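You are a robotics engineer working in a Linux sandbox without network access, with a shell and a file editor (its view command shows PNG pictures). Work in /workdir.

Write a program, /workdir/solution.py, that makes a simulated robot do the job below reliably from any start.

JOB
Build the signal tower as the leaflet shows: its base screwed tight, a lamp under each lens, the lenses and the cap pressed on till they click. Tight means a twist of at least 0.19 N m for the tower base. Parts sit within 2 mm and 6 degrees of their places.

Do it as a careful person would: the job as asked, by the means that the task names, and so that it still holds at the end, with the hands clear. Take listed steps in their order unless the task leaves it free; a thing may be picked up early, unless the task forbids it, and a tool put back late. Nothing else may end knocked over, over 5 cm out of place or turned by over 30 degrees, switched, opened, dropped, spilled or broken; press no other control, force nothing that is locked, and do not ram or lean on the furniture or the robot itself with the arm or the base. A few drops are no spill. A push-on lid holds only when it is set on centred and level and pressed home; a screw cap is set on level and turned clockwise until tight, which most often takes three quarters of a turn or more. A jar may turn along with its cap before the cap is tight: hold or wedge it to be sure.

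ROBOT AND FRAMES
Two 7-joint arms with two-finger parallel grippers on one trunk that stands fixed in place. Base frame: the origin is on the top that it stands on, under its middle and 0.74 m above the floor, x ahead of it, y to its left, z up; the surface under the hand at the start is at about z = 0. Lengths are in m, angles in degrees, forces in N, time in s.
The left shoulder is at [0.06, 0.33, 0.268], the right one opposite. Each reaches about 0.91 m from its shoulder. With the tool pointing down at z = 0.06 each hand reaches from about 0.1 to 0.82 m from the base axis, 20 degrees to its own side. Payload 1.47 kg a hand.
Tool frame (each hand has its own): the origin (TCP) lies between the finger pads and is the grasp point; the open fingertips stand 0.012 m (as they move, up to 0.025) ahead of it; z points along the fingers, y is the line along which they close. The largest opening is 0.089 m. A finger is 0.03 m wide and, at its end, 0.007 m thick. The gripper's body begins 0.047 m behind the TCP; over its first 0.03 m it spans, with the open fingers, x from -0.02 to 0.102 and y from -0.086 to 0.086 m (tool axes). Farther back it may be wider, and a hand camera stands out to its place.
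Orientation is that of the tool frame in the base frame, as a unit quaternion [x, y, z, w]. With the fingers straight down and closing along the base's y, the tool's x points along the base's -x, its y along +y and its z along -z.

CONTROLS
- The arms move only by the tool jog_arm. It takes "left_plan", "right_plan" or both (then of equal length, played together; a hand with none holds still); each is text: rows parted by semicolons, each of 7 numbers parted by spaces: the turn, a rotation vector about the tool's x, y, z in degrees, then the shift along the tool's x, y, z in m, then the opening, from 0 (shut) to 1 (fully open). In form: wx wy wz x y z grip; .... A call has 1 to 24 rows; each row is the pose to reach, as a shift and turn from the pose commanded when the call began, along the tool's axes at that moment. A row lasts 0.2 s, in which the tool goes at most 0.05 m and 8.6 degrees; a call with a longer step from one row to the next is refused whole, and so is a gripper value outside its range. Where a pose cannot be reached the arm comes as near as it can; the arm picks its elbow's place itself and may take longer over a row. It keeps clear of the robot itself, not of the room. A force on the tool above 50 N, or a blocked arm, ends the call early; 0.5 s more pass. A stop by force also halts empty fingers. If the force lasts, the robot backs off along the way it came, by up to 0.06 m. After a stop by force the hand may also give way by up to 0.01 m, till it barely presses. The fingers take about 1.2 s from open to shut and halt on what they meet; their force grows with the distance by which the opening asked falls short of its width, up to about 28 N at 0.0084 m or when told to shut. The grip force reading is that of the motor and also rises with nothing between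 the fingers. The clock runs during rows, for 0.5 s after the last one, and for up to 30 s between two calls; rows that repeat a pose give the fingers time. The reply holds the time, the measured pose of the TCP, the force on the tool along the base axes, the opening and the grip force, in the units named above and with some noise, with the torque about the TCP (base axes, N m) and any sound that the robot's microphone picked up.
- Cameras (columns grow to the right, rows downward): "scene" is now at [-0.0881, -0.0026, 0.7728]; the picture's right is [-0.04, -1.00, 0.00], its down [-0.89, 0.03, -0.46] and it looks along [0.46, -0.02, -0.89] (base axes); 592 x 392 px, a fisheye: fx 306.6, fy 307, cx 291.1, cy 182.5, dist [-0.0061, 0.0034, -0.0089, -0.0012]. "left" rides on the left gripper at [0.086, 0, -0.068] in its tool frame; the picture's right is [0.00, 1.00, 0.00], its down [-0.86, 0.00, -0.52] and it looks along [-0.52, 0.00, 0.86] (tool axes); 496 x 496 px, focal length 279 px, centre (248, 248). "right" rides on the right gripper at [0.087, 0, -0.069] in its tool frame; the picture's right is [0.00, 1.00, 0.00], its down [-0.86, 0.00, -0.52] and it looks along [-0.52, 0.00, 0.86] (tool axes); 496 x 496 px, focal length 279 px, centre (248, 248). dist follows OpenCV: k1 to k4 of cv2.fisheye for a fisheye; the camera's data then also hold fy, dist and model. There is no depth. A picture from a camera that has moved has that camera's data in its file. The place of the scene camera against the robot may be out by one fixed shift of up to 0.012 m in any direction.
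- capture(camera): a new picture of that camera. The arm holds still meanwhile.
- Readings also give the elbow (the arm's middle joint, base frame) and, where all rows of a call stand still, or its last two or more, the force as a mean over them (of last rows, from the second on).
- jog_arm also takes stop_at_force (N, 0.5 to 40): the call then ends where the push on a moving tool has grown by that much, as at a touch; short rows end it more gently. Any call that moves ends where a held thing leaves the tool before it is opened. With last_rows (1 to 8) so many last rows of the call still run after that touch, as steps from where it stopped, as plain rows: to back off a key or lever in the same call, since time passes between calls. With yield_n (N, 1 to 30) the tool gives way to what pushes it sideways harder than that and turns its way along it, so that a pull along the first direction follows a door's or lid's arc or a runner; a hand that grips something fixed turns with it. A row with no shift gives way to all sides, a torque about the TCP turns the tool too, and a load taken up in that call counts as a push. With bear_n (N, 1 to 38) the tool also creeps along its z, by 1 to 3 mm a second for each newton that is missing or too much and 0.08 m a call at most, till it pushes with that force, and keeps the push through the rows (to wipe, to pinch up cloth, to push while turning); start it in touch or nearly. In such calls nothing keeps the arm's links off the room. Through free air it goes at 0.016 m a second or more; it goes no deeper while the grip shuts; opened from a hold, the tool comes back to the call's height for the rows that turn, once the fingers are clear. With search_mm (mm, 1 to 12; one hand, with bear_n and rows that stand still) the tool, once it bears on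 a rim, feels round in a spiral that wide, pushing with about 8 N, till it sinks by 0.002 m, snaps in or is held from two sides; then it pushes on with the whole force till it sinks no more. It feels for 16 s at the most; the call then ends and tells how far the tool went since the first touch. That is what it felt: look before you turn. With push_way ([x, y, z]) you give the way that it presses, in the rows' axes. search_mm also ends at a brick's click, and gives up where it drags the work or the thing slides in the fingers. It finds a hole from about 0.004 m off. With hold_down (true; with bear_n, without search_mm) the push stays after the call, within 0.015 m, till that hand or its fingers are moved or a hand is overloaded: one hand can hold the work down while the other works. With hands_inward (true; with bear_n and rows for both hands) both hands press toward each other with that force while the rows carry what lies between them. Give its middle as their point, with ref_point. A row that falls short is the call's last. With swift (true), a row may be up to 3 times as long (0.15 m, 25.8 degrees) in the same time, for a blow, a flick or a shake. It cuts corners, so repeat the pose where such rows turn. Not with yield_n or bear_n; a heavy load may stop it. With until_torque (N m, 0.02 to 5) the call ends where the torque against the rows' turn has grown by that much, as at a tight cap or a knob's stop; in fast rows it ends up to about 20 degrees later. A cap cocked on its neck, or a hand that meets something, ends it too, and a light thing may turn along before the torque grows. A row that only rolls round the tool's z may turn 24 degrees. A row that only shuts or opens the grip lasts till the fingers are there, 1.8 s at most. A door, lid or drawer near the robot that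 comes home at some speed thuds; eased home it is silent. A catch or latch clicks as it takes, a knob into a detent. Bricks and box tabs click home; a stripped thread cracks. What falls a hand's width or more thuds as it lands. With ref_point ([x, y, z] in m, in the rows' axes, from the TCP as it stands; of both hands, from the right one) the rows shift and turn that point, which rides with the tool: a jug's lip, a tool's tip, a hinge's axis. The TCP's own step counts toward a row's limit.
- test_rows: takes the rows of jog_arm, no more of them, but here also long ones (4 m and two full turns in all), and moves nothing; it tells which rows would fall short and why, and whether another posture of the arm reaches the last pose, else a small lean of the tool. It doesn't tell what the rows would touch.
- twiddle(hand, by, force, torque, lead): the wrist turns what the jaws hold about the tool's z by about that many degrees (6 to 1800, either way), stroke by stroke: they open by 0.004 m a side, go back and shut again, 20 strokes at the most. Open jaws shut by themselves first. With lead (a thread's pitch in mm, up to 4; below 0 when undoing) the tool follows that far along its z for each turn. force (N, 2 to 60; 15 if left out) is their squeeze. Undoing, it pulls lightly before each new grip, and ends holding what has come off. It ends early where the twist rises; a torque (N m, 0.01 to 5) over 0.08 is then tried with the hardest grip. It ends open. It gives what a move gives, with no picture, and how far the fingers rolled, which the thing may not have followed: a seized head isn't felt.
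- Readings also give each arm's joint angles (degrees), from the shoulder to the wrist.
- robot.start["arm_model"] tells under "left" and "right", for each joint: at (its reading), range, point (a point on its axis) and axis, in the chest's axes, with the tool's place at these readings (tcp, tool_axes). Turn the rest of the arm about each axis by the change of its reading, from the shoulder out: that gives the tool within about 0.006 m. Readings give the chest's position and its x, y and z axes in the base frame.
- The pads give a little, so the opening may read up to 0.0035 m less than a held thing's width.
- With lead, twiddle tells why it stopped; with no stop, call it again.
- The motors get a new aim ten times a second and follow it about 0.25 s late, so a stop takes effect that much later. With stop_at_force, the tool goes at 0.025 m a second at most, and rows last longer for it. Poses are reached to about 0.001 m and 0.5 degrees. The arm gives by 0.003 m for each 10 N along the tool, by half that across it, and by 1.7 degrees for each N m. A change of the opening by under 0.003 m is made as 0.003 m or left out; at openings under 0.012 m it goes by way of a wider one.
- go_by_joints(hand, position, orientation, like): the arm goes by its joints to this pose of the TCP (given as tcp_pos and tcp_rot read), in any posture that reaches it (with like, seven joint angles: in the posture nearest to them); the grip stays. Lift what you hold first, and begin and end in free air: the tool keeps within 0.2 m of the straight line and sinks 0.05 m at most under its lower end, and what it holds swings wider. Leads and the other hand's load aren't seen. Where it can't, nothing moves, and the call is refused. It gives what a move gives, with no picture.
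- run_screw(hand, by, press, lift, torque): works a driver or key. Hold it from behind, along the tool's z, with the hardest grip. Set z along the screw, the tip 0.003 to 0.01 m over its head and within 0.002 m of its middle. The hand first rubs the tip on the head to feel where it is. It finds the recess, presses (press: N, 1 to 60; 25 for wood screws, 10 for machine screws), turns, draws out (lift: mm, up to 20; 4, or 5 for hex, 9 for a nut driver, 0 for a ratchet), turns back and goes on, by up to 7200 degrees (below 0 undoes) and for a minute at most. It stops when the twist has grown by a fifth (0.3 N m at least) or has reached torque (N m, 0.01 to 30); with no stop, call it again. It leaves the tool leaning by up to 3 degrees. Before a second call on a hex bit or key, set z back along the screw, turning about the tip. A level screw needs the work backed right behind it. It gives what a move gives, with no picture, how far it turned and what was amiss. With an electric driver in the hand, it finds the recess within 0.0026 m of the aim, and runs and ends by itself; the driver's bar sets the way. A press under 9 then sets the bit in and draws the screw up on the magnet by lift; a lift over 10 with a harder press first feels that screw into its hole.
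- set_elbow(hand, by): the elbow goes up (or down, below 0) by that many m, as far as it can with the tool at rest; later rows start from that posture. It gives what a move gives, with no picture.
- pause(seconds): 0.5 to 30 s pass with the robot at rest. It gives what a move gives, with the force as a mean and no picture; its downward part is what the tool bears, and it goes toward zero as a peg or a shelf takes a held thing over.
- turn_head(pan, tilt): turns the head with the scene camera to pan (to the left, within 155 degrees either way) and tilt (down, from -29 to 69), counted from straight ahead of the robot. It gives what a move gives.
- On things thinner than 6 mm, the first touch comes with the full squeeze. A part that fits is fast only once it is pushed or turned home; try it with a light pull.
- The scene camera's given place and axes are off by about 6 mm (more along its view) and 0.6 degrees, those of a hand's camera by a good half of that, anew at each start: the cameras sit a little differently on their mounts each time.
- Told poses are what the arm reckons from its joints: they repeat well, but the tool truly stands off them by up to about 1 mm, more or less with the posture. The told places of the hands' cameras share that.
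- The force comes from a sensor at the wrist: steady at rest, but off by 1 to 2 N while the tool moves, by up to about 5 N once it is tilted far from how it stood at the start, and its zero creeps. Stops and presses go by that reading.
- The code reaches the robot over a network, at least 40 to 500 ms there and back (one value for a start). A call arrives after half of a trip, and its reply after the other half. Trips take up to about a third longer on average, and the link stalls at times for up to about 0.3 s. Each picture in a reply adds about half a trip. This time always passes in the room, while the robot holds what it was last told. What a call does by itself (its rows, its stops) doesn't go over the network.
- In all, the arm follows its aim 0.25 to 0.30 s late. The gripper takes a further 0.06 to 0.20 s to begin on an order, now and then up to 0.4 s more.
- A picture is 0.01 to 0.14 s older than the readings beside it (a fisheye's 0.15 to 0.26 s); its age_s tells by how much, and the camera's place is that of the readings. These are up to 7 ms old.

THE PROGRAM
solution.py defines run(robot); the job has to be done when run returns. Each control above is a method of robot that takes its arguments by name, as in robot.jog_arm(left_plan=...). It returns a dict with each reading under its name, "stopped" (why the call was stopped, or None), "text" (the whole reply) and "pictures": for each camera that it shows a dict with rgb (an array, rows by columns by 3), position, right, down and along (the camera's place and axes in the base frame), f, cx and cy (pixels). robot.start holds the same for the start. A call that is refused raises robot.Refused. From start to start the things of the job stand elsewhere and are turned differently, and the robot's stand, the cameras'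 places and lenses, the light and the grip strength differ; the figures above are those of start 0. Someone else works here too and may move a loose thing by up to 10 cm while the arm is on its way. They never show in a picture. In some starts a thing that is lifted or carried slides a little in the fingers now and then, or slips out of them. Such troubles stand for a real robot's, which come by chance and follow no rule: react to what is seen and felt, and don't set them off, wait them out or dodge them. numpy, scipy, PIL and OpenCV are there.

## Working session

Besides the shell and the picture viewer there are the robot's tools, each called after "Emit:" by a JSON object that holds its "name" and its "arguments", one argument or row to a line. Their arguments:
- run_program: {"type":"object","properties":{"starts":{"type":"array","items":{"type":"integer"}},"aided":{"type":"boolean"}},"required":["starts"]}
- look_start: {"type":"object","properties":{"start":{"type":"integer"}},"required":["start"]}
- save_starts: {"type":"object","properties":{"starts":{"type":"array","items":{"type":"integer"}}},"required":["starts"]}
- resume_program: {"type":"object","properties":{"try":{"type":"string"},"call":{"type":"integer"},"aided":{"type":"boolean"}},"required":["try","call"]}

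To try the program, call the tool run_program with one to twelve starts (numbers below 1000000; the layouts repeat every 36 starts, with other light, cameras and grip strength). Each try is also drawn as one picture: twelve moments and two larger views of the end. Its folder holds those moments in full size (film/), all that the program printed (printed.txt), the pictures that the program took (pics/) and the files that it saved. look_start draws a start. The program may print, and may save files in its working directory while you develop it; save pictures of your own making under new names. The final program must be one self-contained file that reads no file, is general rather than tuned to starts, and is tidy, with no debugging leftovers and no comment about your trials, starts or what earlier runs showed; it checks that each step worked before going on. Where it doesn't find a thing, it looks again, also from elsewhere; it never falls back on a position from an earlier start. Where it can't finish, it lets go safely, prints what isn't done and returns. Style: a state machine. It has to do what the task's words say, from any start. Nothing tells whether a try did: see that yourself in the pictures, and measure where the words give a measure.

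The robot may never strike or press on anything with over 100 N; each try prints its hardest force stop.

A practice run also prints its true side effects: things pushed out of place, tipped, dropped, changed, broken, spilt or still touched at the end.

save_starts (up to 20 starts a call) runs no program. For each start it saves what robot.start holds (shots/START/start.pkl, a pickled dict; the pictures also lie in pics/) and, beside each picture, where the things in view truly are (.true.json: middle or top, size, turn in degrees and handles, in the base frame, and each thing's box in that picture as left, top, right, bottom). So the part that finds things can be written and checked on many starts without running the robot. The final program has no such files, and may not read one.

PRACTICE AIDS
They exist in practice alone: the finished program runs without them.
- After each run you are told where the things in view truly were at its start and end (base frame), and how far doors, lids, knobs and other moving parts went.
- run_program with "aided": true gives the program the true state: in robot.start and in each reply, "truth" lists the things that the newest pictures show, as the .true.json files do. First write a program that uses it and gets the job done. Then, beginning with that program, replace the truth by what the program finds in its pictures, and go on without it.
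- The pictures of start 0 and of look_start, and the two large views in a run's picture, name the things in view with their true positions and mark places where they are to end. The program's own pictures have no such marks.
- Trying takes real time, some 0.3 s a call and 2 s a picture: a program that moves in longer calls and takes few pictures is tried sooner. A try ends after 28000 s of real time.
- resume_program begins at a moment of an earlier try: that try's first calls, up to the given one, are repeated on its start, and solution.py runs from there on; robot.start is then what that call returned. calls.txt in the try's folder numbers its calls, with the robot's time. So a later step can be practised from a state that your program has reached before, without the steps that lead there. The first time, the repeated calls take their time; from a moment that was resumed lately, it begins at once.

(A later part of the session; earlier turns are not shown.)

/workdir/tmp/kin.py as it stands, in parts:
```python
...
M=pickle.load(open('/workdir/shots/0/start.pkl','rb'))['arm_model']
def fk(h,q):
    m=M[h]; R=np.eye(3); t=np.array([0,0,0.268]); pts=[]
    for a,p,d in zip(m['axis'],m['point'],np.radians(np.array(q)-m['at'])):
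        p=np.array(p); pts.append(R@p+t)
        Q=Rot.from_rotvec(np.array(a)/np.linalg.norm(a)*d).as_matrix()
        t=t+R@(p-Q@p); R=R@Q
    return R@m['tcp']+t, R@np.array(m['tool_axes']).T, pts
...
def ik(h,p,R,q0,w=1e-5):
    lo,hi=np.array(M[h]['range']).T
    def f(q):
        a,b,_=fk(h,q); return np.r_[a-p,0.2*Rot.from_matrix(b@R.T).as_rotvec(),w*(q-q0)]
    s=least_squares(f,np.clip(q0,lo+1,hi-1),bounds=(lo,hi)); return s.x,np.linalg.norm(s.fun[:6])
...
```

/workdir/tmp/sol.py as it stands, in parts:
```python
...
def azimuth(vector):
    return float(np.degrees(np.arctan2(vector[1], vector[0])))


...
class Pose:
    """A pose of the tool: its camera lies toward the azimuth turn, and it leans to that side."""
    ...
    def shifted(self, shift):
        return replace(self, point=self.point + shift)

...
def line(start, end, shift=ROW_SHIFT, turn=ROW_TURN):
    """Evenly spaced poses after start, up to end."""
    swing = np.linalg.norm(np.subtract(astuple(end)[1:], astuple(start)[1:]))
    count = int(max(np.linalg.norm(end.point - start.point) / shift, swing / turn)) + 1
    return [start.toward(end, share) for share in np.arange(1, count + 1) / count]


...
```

```bash
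cd /workdir && cat src/room.py; cat tmp/ev.sh tmp/lg.sh
```

```text
# ---------------------------------------------------------------------------- the room

CELL, MAP_CORNER, MAP_SIZE = 0.002, np.array([-0.12, -0.72]), (720, 420)
LEAFLET_WIDTH, LEAFLET_DEPTH, LEAFLET_HEIGHT = 0.42, 0.193, 0.265
CLUTTER_HEIGHT = 0.12
MARGINS = {0.003: 100.0, 0.008: 20.0, 0.016: 6.0, 0.028: 2.0}       # what it costs to come this near


def cells(points):
    """The map's column and row under each point."""
    return (np.asarray(points)[..., :2] - MAP_CORNER) / CELL


def lookup(grid, points):
    columns, rows = np.moveaxis(np.round(cells(points)).astype(int), -1, 0)
    return grid[rows.clip(0, MAP_SIZE[0] - 1), columns.clip(0, MAP_SIZE[1] - 1)]


def footprint(points):
    mask = np.zeros(MAP_SIZE, np.uint8)
    fill_hull(mask, cells(points), 1)
    return mask > 0


class Room:
    """What is known of the table: the foot, the tower on it, the loose parts and all else."""

    def __init__(self):
        self.foot = None
        self.tower = []
        self.parts = []
        rows, columns = np.indices(MAP_SIZE)
        self.places = np.dstack([columns * CELL + MAP_CORNER[0], rows * CELL + MAP_CORNER[1], 0 * rows])
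        self.sorts = np.full(MAP_SIZE, UNSEEN, np.uint8)
        self.leaflet = None
        self.trays = np.zeros(MAP_SIZE, bool)
        self.fixed_heights = np.zeros(MAP_SIZE, np.float32)

    def on_tower(self, kinds):
        """The last of these parts, where it sits once all of them are built on the foot."""
        socket = BASE_SEAT + SPIGOT
        for kind in kinds:
            height = SHAPES.get(kind, SHAPES["lens"]).height
            bottom = socket - (SOCKET_DEPTH if kind == "lamp" else SPIGOT)
            if kind != "lamp":
                socket = bottom + height
        return Part(kinds[-1], self.foot.centre + (bottom + height / 2) * UP)

    def tower_top(self):
        return self.on_tower(self.tower).top[2] if self.tower else STUD_TOP

    def ground(self, point):
        """The height of what a part at this place stands on."""
        if self.foot and lookup(footprint(self.foot.plate()), point):
            return PLATE_TOP
        return TRAY_FLOOR if lookup(self.trays, point) else 0.0

    def fixtures(self):
        """The outlines of the things that aren't loose parts."""
        outlines = [column((0, 0), TRUNK_RADIUS, 0.25)]
        outlines += [column(pedestal, PEDESTAL_RADIUS, 0.25) for pedestal in PEDESTALS.values()]
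        if self.foot:
            outlines.append(column(self.foot.centre, 0.028 if self.tower else 0.012, self.tower_top()))
        if self.leaflet is not None:
            outlines.append(self.leaflet)
        return outlines

    def chart(self, views):
        """Enters the trays, the leaflet and other big things that these views show."""
        places = self.places.reshape(-1, 3)
        for view in views:
            shown = view.shows(places) & (np.linalg.norm(places - view.origin, axis=1) < 1.6 * view.origin[2])
            sorts = np.where(shown, view.sample(view.sorts, places), UNSEEN).reshape(MAP_SIZE)
            news = (self.sorts == UNSEEN) | (sorts == YELLOW) | ((sorts == WOOD) & (self.sorts != YELLOW))
            self.sorts[news] = sorts[news]
        self.fixed_heights[:] = 0
        self.chart_trays()
        self.chart_leaflet()
        odd = ~np.isin(self.sorts, (WOOD, YELLOW, UNSEEN)) & (self.fixed_heights <= TRAY_RIM)
        odd &= ~np.isin(self.sorts, (DARK, GREY)) & (self.places[..., 0] > 0.15)
        odd = cv2.morphologyEx(np.uint8(odd), cv2.MORPH_CLOSE, disc(0.006 / CELL))
        self.fixed_heights[cv2.morphologyEx(odd, cv2.MORPH_OPEN, disc(0.035 / CELL)) > 0] = CLUTTER_HEIGHT
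        self.fixed_heights[footprint(column((0, 0), TRUNK_RADIUS, 0))] = 0.8
        for pedestal in PEDESTALS.values():
            self.fixed_heights[footprint(column(pedestal, PEDESTAL_RADIUS, 0))] = 0.35

    def chart_trays(self):
        yellow = cv2.morphologyEx(np.uint8(self.sorts == YELLOW), cv2.MORPH_OPEN, disc(1))
        trays = np.zeros(MAP_SIZE, np.uint8)
        for contour in cv2.findContours(yellow, cv2.RETR_EXTERNAL, cv2.CHAIN_APPROX_SIMPLE)[0]:
            if cv2.contourArea(contour) * CELL ** 2 > 0.008:
                fill_hull(trays, contour[:, 0], 1)
        self.trays = trays > 0
        self.fixed_heights[self.trays] = TRAY_RIM
        self.fixed_heights[cv2.erode(trays, disc(0.010 / CELL)) > 0] = TRAY_FLOOR

    def chart_leaflet(self):
        """The leaflet leans back from a long white edge ahead of the robot."""
        width, band = int(LEAFLET_WIDTH / CELL), 10
        whiteness = np.float32(self.sorts == WHITE) - np.isin(self.sorts, (WOOD, YELLOW))
        pattern = np.float32(np.hstack([-np.ones((width, band)), np.ones((width, band))]))
        _, score, _, (col, row) = cv2.minMaxLoc(cv2.matchTemplate(whiteness, pattern, cv2.TM_CCORR))
        if score < 0.2 * pattern.size:
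            return
        corner = self.places[row, col + band] - [0.004, 0.012, 0]
        self.leaflet = corner + np.array([[t * LEAFLET_DEPTH, y, t * top] for t in np.linspace(0, 1, 8)
                                          for y in np.linspace(0, LEAFLET_WIDTH + 0.024, 12)
                                          for top in (0, LEAFLET_HEIGHT)])
        under = footprint(self.leaflet)
        rise = (self.places[..., 0] - corner[0]) * LEAFLET_HEIGHT / LEAFLET_DEPTH
        self.fixed_heights[under] = np.maximum(rise[under], 0.015)

    def note(self, view):
        """Takes in what a view shows of the foot and the loose parts; returns the parts seen."""
        self.foot = find_foot(view) or self.foot
        seen = find_parts(view, self.fixtures(), self.foot)
        kept = []
        for old in self.parts:
            same = [part for part in seen if apart(part.centre, old.centre)
                    < 0.7 * (part.shape.radius + old.shape.radius)]
            if same and same[0].family == old.family == "socket":
                same[0].identify(same[0].wall + old.wall)
            face = rings(old.top if old.upright else old.centre, 0.3 * old.shape.radius, 0.7 * old.shape.radius)
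            gone = view.shows(face).all() and view.share((WOOD, YELLOW), face) > 0.9
            if not same and not gone:
                kept.append(old)
        for part in seen:
            top = self.ground(part.centre) + 2 * part.half_height
            part.centre = view.locate(view.project(part.top), top) - part.half_height * UP
        self.parts = kept + seen
        return seen

    def forget(self, part):
        self.parts = [other for other in self.parts if apart(other.centre, part.centre) > part.shape.radius]

    def heights(self, without=None, tower=True):
        """The height of what stands on each cell of the map."""
        heights = self.fixed_heights.copy()
        things = [(part.outline(), part.top[2] + 0.003) for part in self.parts if part is not without]
        if self.foot:
            things.append((self.foot.plate(), BOLT_TOP + 0.002))
            things.append((column(self.foot.centre, 0.033, 0), BASE_SEAT))
            if tower:
                things.append((column(self.foot.centre, 0.026, 0), self.tower_top()))
        for outline, top in things:
            under = footprint(outline)
            heights[under] = np.maximum(heights[under], top)
        if without:
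            under = footprint(without.outline())
            heights[under] = np.minimum(heights[under], self.ground(without.centre))
        return heights


class Clearance:
    """Tells how near points come to the things on a map of heights."""

    def __init__(self, heights):
        self.widened = {margin: cv2.dilate(heights, disc(margin / CELL)) for margin in MARGINS}

    def depth(self, points, margin):
        """How far the points would have to rise to keep this distance from all things."""
        return float((lookup(self.widened[margin], points) - points[:, 2]).max())

    def cost(self, points):
        depths = {margin: max(self.depth(points, margin), 0.0) for margin in MARGINS}
        return (sum(MARGINS[margin] * min(depth / 0.004, 1.0) for margin, depth in depths.items())
                + 2000 * depths[min(MARGINS)])
#!/bin/bash
# ev.sh run : key events
for r in "$@"; do echo "=== $r"; grep -E "HELD|TROUBLE|heard|Traceback|Error|REFUSED|out of reach|== (RECOVER|SEARCH|EXAMINE|PUT_DOWN|TURN_OVER|FINISH)|slip|slid|left the" /workdir/runs/$r/log.txt | sed -E 's/ jog (.) r[0-9]+ .*(F\[[^]]*\]).*(heard[^]]*)\]/ \1 \2 \3/; s/look (left|right).*HELD true-believed ([^]]*\] tilt [0-9]+).*/\1 HELD \2/; s/  +/ /g' | cut -c1-${W:-140}; done
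#!/bin/bash
# lg.sh run from to : compact log between calls
awk -v a=$2 -v b=$3 '{ if (match($0,/#[0-9]+/)) n=substr($0,RSTART+1,RLENGTH-1)+0; if (n>=a && n<=b) print }' /workdir/runs/$1/log.txt | sed -e "s/\[\"stopped in row \([0-9]*\) ([a-z]* hand): the force on the tool changed by as much as was asked[^\"]*\"/[stop\1/" -e "s/{'stop_at_force': /{/" -e 's/  */ /g' | cut -c1-${4:-200}
```

```bash
cd /workdir && cat tmp/kin.py; cat tmp/exp_head.py; ls runs | tail -20; grep -n -B14 -A3 "pop" runs/025_start8/log.txt | cut -c1-170 | sed 's/  */ /g' | head -40
```

```text
import pickle,numpy as np
from scipy.spatial.transform import Rotation as Rot
from scipy.optimize import least_squares
M=pickle.load(open('/workdir/shots/0/start.pkl','rb'))['arm_model']
def fk(h,q):
    m=M[h]; R=np.eye(3); t=np.array([0,0,0.268]); pts=[]
    for a,p,d in zip(m['axis'],m['point'],np.radians(np.array(q)-m['at'])):
        p=np.array(p); pts.append(R@p+t)
        Q=Rot.from_rotvec(np.array(a)/np.linalg.norm(a)*d).as_matrix()
        t=t+R@(p-Q@p); R=R@Q
    return R@m['tcp']+t, R@np.array(m['tool_axes']).T, pts
def ori(psi,pitch=0):
    return Rot.from_euler('z',psi,degrees=True).as_matrix()@np.diag([1.,-1,-1])@Rot.from_euler('y',pitch,degrees=True).as_matrix()
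def ik(h,p,R,q0,w=1e-5):
    lo,hi=np.array(M[h]['range']).T
    def f(q):
        a,b,_=fk(h,q); return np.r_[a-p,0.2*Rot.from_matrix(b@R.T).as_rotvec(),w*(q-q0)]
    s=least_squares(f,np.clip(q0,lo+1,hi-1),bounds=(lo,hi)); return s.x,np.linalg.norm(s.fun[:6])
if __name__=='__main__':
    np.set_printoptions(suppress=True,precision=3,linewidth=200)
    for p in [(0.167,0.304),(0.174,0.276),(0.183,0.33),(0.143,0.232),(0.22,0.31)]:
      for z in (0.034,0.10):
        for q0 in ([60,-90,-60,170,-60,100,0],[-60,-90,60,170,60,100,0],[10,0,0,170,0,0,0]):
            q,e=ik('left',np.r_[p,z],ori(0),np.array(q0,float)); print(p,z,q.round(0),round(e,4),fk('left',q)[2][3])
    for h,s in(('left',1),('right',-1)):
      for psi in (0,-60*s,-90*s):
        q,e=ik(h,np.r_[0.33,0.3*s,0.30],ori(psi),np.array([40,-40,-20,130,-15,85,0.])); print(h,psi,q.round(0),round(e,4),fk(h,q)[2][3])

import pickle
np.set_printoptions(suppress=True, precision=1, linewidth=220)
LOG = open("log.txt", "w", buffering=1)
def log(*a): print(*a, file=LOG)
def st(h, tag=""):
    t = [x[:90] for x in h.readings["text"].split("\n") if x.startswith(("heard", "stopped"))]
    p = h.pose
    log(tag, p.point * 1000, f"y{p.turn:.0f} l{p.lean:.1f} r{p.roll:.1f}", "aim", h.aim.point * 1000, "F", h.reading("ft_force"), "T", h.reading("wrist_torque") * 100, f"g{h.gap*1000:.1f}", t or "")
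def tw(h, c):
    r = h.call("capture", camera="scene")
    log("   ", [(t['name'][:4], [round(x * 1000) for x in t['centre']], t['tilt']) for t in r["truth"] if apart(t['centre'], c) < .03])
def tw(h, c):
    r = h.call("capture", camera="scene")
    log("   ", [(t['name'][:2], [round(x * 1000) for x in t['centre']], t['tilt']) for t in r["truth"] if apart(t['centre'], c) < .03 and 'lens' in t['name']])
def steps(h, dz, n, fmax, tag, every=1):
    zero = h.reading("ft_force")
    for k in range(n):
        felt = h.reading("ft_force") - zero
        if abs(felt[2]) > fmax: break
        h.jog([h.aim.shifted(np.r_[SIDE_GIVE * felt[:2], dz])] * 3)
        if k % every == 0 or "heard" in h.readings["text"]: st(h, f"{tag}{k}")
def press(h, c, top, f, turn):
    h.set_opening(0.0); h.move(Pose(c + [0, 0, top + .0245 + .008], turn)); h.feel(top + .0245 - .005); st(h, "touch")
    steps(h, -0.0012, 24, f, "push", 30); st(h, "end"); h.ease(); h.rise(0.02)
def pull(h, c, top, turn, depth=0.02, lift=0.003):
    h.set_opening(0.066)
    p = Pose(c + [0, 0, top - depth + .0231], turn)
    h.move(p.at_height(h.aim.point[2])); h.move(p)
    for g in (0.054, 0.0): h.set_opening(g)
    zero = h.reading("ft_force"); peak = 0; n = h.heard.count("pop")
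    for k in range(20):
        felt = h.reading("ft_force") - zero; peak = min(peak, felt[2])
        h.jog([h.aim.shifted(np.r_[SIDE_GIVE * felt[:2], 0.0007])] * 3)
        if h.heard.count("pop") > n or h.pose.point[2] > p.point[2] + lift: break
    st(h, f"pulled peak {peak:.1f}"); tw(h, c)
    h.ease(); h.set_opening(0.066); st(h, "open"); h.rise(depth + 0.025); tw(h, c)
021_start0
022_start0
023_start0
024_start1
024_start3
024_start5
025_start13
025_start2
025_start22
025_start25
025_start4
025_start8
026_start8
027_start8
028_start22
029_start22
030_start22
031_start22
032_start22
033_start22
500- part cap [385.1 343.2 13.1] [0. 0. 1.] -> GRIP
501-== GRIP cap #400
502- #401 t824 jog l r3 p[384.7 343. 55.6] y70 l-0 F[ 0.1 0.3 -0.4] Tz0.01 g65.5 
503- #402 t826 jog l r8 {'stop_at_force': 5} p[385.4 343.6 33.7] y70 l0 F[-0.1 0.1 -0.1] Tz0.01 g65.5 [81, -76, -89, 151, -82, 78, 121] 
504- #403 t828 jog l r1 p[385.1 342.8 33.1] y70 l-0 F[-0.1 0. -0.4] Tz0.00 g49.7 
505- #404 t830 jog l r3 p[385. 342.8 53.1] y70 l-0 F[-0.4 0.5 -0.7] Tz0.00 g49.7 
506-== CARRY cap #404
507- #405 t834 jog l r18 p[135.6 141.5 274.8] y-40 l0 F[ 0.2 -0.1 -0.9] Tz0.00 g49.7 [123, -72, -30, 149, -29, 99, 68] 
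508- #406 look left foot[193, 92, 17]y124 red[193, 92, 191] HELD true-believed [-1.2 -0. -1.2] tilt 0
509- axis [193.9 93.3 0. ]
510-== SEAT cap #406
511- #407 t836 jog l r5 p[194.3 93.3 274.2] y-40 l-0 F[-0.1 0. -1.1] Tz0.00 g49.7 
512- #408 t838 jog l r3 p[193.7 93.8 247.4] y-40 l-0 F[-0.1 0.1 -0.9] Tz0.01 g49.7 
513- #409 t842 jog l r22 {'stop_at_force': 3.0} p[194.3 92.9 238. ] y-40 l-0 F[-0.2 0. -0.9] Tz0.01 g49.7 [125, -65, -45, 147, -40, 90, 62] ["stopped in row 15 (left h
514: #410 t843 jog l r3 p[194. 93.8 237.2] y-40 l-0 F[-0.3 -0.6 -0.1] Tz0.00 g49.7 ['heard: pop, pop']
515- #411 t844 jog l r3 p[194. 93.3 236.9] y-40 l-0 F[-0.7 -0.5 1.8] Tz0.00 g49.7 ['heard: snap']
516- #412 t846 jog l r3 p[194. 92.8 236.8] y-40 l-0 F[-0.9 -0.7 3.6] Tz0.00 g49.7 
517- #413 t847 jog l r3 p[193.9 92.1 236.7] y-40 l-0 F[-1.3 -0.7 6.1] Tz0.00 g49.7 
```

```bash
cd /workdir && ls runs/025_start13 | head -8; python3 - <<'E'
import pickle,glob,numpy as np
for r in ['024_start1','025_start13','025_start25','025_start22','025_start8']:
    fs=sorted(glob.glob(f'runs/{r}/v*.pkl'))
    last={}
    for f in fs[-14:]:
        d=pickle.load(open(f,'rb'))
        for t in d['truth']:
            if 'lamp' not in t['name']: last[t['name']]=t['centre']
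    f=np.array(last['weighted tower foot'])
    print(r,{k[:9]:((np.array(v)-f*[1,1,0])*1000).round(1).tolist() for k,v in last.items() if np.hypot(*(np.array(v)-f)[:2])<.01})
E
tmp/lg.sh 025_start8 407 425 150; cat tmp/seats.py | head -30
```

```text
calls.txt
film
film.png
log.txt
map.png
map_sorts.png
pics
printed.txt
024_start1 {'weighted ': [0.0, 0.0, 17.0], 'tower bas': [0.0, 0.0, 40.0], 'green len': [0.0, 0.0, 76.0], 'blue lens': [0.0, 0.0, 114.0], 'orange le': [0.0, 0.0, 152.0], 'red lens': [0.0, 0.0, 191.0], 'tower cap': [0.0, 0.0, 217.0]}
025_start13 {'weighted ': [0.0, 0.0, 17.0], 'tower bas': [0.0, 0.0, 40.0], 'green len': [0.0, 0.0, 76.0], 'blue lens': [0.0, 0.0, 114.0], 'orange le': [0.0, 0.0, 152.0], 'red lens': [0.0, 0.0, 191.0], 'tower cap': [0.0, 0.0, 217.0]}
025_start25 {'weighted ': [0.0, 0.0, 17.0], 'tower bas': [0.0, 0.0, 40.0], 'green len': [0.0, 0.0, 76.0], 'blue lens': [0.0, 0.0, 114.0], 'orange le': [0.0, 0.0, 152.0], 'red lens': [0.0, 0.0, 191.0], 'tower cap': [0.0, 0.0, 217.0]}
025_start22 {'weighted ': [0.0, 0.0, 17.0], 'tower bas': [0.0, 0.0, 40.0], 'green len': [0.0, 0.0, 76.0], 'blue lens': [0.0, 0.0, 114.0], 'orange le': [0.0, 0.0, 152.0], 'red lens': [0.0, 0.0, 191.0], 'tower cap': [-1.0, 0.0, 218.0]}
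025_start8 {'weighted ': [0.0, 0.0, 17.0], 'green len': [0.0, 1.0, 76.0], 'blue lens': [0.0, 0.0, 114.0], 'orange le': [0.0, 0.0, 152.0], 'red lens': [0.0, 0.0, 190.0], 'tower cap': [0.0, 0.0, 216.0], 'tower bas': [0.0, 0.0, 40.0]}
 #407 t836 jog l r5 p[194.3 93.3 274.2] y-40 l-0 F[-0.1 0. -1.1] Tz0.00 g49.7 
 #408 t838 jog l r3 p[193.7 93.8 247.4] y-40 l-0 F[-0.1 0.1 -0.9] Tz0.01 g49.7 
 #409 t842 jog l r22 {3.0} p[194.3 92.9 238. ] y-40 l-0 F[-0.2 0. -0.9] Tz0.01 g49.7 [125, -65, -45, 147, -40, 90, 62] [stop15]
 #410 t843 jog l r3 p[194. 93.8 237.2] y-40 l-0 F[-0.3 -0.6 -0.1] Tz0.00 g49.7 ['heard: pop, pop']
 #411 t844 jog l r3 p[194. 93.3 236.9] y-40 l-0 F[-0.7 -0.5 1.8] Tz0.00 g49.7 ['heard: snap']
 #412 t846 jog l r3 p[194. 92.8 236.8] y-40 l-0 F[-0.9 -0.7 3.6] Tz0.00 g49.7 
 #413 t847 jog l r3 p[193.9 92.1 236.7] y-40 l-0 F[-1.3 -0.7 6.1] Tz0.00 g49.7 
 #414 t848 jog l r3 p[193.4 92. 236.6] y-40 l-0 F[ 0.1 -0.3 7.9] Tz0.00 g49.7 
 #415 t850 jog l r5 p[193.6 91.8 236.9] y-40 l-0 F[-0.3 0.1 0. ] Tz0.01 g49.7 
 #416 t852 jog l r1 p[193.6 91.8 236.8] y-40 l-0 F[ 0.2 0.2 -0.8] Tz0.00 g66.5 
 #417 t853 jog l r3 p[193.7 92.1 258.3] y-40 l-0 F[-0.7 -0.4 -0.9] Tz0.00 g66.5 
== PRESS cap #417
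 #418 t854 jog l r3 p[194.5 93.4 272.6] y-40 l-0 F[-0.1 0. -0.9] Tz0.00 g66.5 
 #419 t856 jog l r1 p[194.4 93.4 272.5] y-40 l-0 F[-0.2 -0.3 -0.8] Tz0.00 g0.0 
 #420 t858 jog l r3 p[193.4 93.5 258.5] y-40 l-0 F[-0.2 0.4 -1.1] Tz0.01 g0.0 
 #421 t861 jog l r17 {3.0} p[194.1 93.1 252.2] y-40 l-0 F[-0.6 -0.3 0.3] Tz0.01 g0.0 [125, -64, -43, 145, -38, 91, 62] [stop11]
 #422 t862 jog l r3 p[194.1 93.1 252.2] y-40 l-0 F[-0.5 0.1 1.6] Tz0.01 g0.0 
 #423 t863 jog l r3 p[194.2 92.9 252.1] y-40 l-0 F[-0.7 0.2 3.5] Tz0.01 g0.0 
 #424 t865 jog l r3 p[194.4 92.6 252. ] y-40 l-0 F[-1. 0.4 5.8] Tz0.01 g0.0 
 #425 t866 jog l r3 p[194.1 92.2 251.7] y-40 l-0 F[-0.8 1.5 10.3] Tz-0.01 g0.0 ['heard: snap']
import sys,re,numpy as np
for run in sys.argv[1:]:
    txt=open(f'/workdir/runs/{run}/log.txt').read(); out=[]
    for m in re.finditer(r'== SEAT (\w+) #(\d+)\n(.*?)(?=\n==)',txt,re.S):
        L=[l for l in m.group(3).split('\n') if ' p[' in l]
        P=[np.array(re.search(r' p\[([^]]*)\]',l).group(1).split(),float) for l in L]
        feels=[i for i,l in enumerate(L) if 'stop_at_force' in l]
        fin=P[-2]
        if not feels: continue
        out.append(f"{m.group(1)[:2]}:{P[feels[0]][2]-fin[2]:.1f}/{np.hypot(*(P[feels[0]-1]-fin)[:2]):.1f}"+(f"x{len(feels)}" if len(feels)>1 else ""))
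    print(run[4:],' '.join(out))
```

```bash
cd /workdir/tmp && export OMP_NUM_THREADS=1 && cat > t9.py <<'E'
from kin import *
import sol
from sol import Pose, line, azimuth, wrap
np.set_printoptions(suppress=True,precision=2,linewidth=200)
print(M['left']['range'])
sh=np.array([.06,.33,.268])
def go(pt,d,lean):
    turn=0
    for _ in range(30):
        turn=azimuth(Pose(pt,turn,lean).wrist-sh)+d
    goal=Pose(pt,turn,lean); start=Pose(np.array([.30,.40,.34]),0.)
    q=np.array([35,-40,-20,135,-12,80,20.]); lowe=1
    for p in [start]+line(start,goal.shifted([0,0,.06]),.05,15)+[goal]:
        q,e=ik('left',p.point,p.axes,q,1e-4); lowe=min(lowe,fk('left',q)[2][3][2])
    print(pt,lean,d,'turn %.0f'%turn,'reach %.2f'%np.linalg.norm(goal.wrist-sh),q.round(0),'e%.3f'%e,'elbow %.2f'%lowe)
for pt,lean in ((np.array([.33,.2,.022]),-60),(np.array([.30,0,.076]),-80)):
    for d in (-125,-100,-80,80,100,125): go(pt,d,lean)
E
python3 t9.py; grep -h "jog r" ../runs/03[0-3]_start22/log.txt | head -3; tail -12 ../runs/033_start22/log.txt | cut -c1-200
```

```text
[[-175.0, 175.0], [-116.0, 118.0], [-175.0, 175.0], [-3.0, 181.0], [-175.0, 175.0], [-95.0, 178.0], [-175.0, 175.0]]
[0.33 0.2  0.02] -60 -125 turn -115 reach 0.39 [  83.  -95. -112.  142.  -49.   66.  -87.] e0.000 elbow 0.22
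[0.33 0.2  0.02] -60 -100 turn -81 reach 0.28 [  66.  -83. -128.  162.  -65.   30.  -72.] e0.000 elbow 0.27
[0.33 0.2  0.02] -60 -80 turn -61 reach 0.21 [  40.  -97. -148.  168. -107.   37.  -49.] e0.000 elbow 0.14
[0.33 0.2  0.02] -60 80 turn 10 reach 0.21 [  55.    7.    3.  170. -110.   58.  175.] e0.005 elbow 0.32
[0.33 0.2  0.02] -60 100 turn 30 reach 0.28 [ 56.  13.   6. 160. -85.  62. 172.] e0.000 elbow 0.39
[0.33 0.2  0.02] -60 125 turn 64 reach 0.39 [-53. -50. 119. 146.  -5.  47. 129.] e0.000 elbow 0.42
[0.3  0.   0.08] -80 -125 turn -150 reach 0.52 [ 136. -104. -103.  114.  -27.   76.  -94.] e0.000 elbow 0.19
[0.3  0.   0.08] -80 -100 turn -118 reach 0.40 [ 114. -101. -115.  141.  -35.   38.  -88.] e0.000 elbow 0.19
[0.3  0.   0.08] -80 -80 turn -98 reach 0.32 [  95. -116. -132.  150.  -79.   29.  -59.] e0.000 elbow 0.11
[0.3  0.   0.08] -80 80 turn -10 reach 0.32 [ -9. -84. 111. 157. -32.   5. 140.] e0.000 elbow 0.28
[0.3  0.   0.08] -80 100 turn 10 reach 0.40 [-17. -77. 114. 143.  -9.  32. 120.] e0.000 elbow 0.31
[0.3  0.   0.08] -80 125 turn 42 reach 0.52 [-38. -77. 115. 115.  -1.  70. 117.] e0.000 elbow 0.31
end [335.6 -15.7  75.9] y-51 l-80.4 r1.1 aim [333.9 -17.3  66.5] F [ 2.5 -0.8 21.8] T [-31.  10. -28.] g49.7 
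    [('gr', [343, -24, 76], 0), ('bl', [343, -24, 114], 0), ('or', [343, -24, 153], 0), ('re', [343, -24, 191], 0)]
eased [335.7 -15.8  76. ] y-50 l-80.3 r0.2 aim [335.6 -15.7  75.9] F [ 3.4  0.4 -1.8] T [-22. -18. -37.] g49.7 
pull0 [335.7 -15.8  76. ] y-51 l-80.2 r0.5 aim [335.6 -15.7  76.7] F [ 4.1  1.6 -6. ] T [-17. -20. -36.] g49.7 
end [335.7 -15.8  76. ] y-51 l-80.2 r0.5 aim [335.8 -15.3  77.5] F [  4.    2.  -12.6] T [-15. -19. -35.] g49.7 
    [('gr', [343, -24, 76], 0), ('bl', [343, -24, 114], 0), ('or', [343, -24, 153], 0), ('re', [343, -24, 191], 0)]
push0 [335.6 -15.9  76. ] y-51 l-80.2 r0.5 aim [335.8 -15.3  76.3] F [ 2.9  1.4 -9.5] T [-16. -13. -37.] g49.7 
push3 [335.6 -15.8  75.9] y-51 l-80.3 r0.7 aim [334.3 -16.7  72.7] F [2.5 0.7 5.6] T [-22.  -6. -35.] g49.7 
push6 [335.5 -15.8  75.9] y-51 l-80.3 r1.3 aim [333.8 -17.3  69.1] F [ 3.9  0.9 12.8] T [-30.   1. -32.] g49.7 
end [335.5 -15.9  75.9] y-51 l-80.4 r1.1 aim [333.8 -17.7  67.9] F [ 4.3  1.8 17.6] T [-34.   6. -31.] g49.7 
    [('gr', [343, -24, 76], 0), ('bl', [343, -24, 114], 0), ('or', [343, -24, 153], 0), ('re', [342, -24, 191], 0)]
open [335.6 -15.9  75.9] y-50 l-80.2 r0.0 aim [335.5 -15.9  75.9] F [ 3.2  0.  -1.8] T [-16.  -7. -32.] g69.6 
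```

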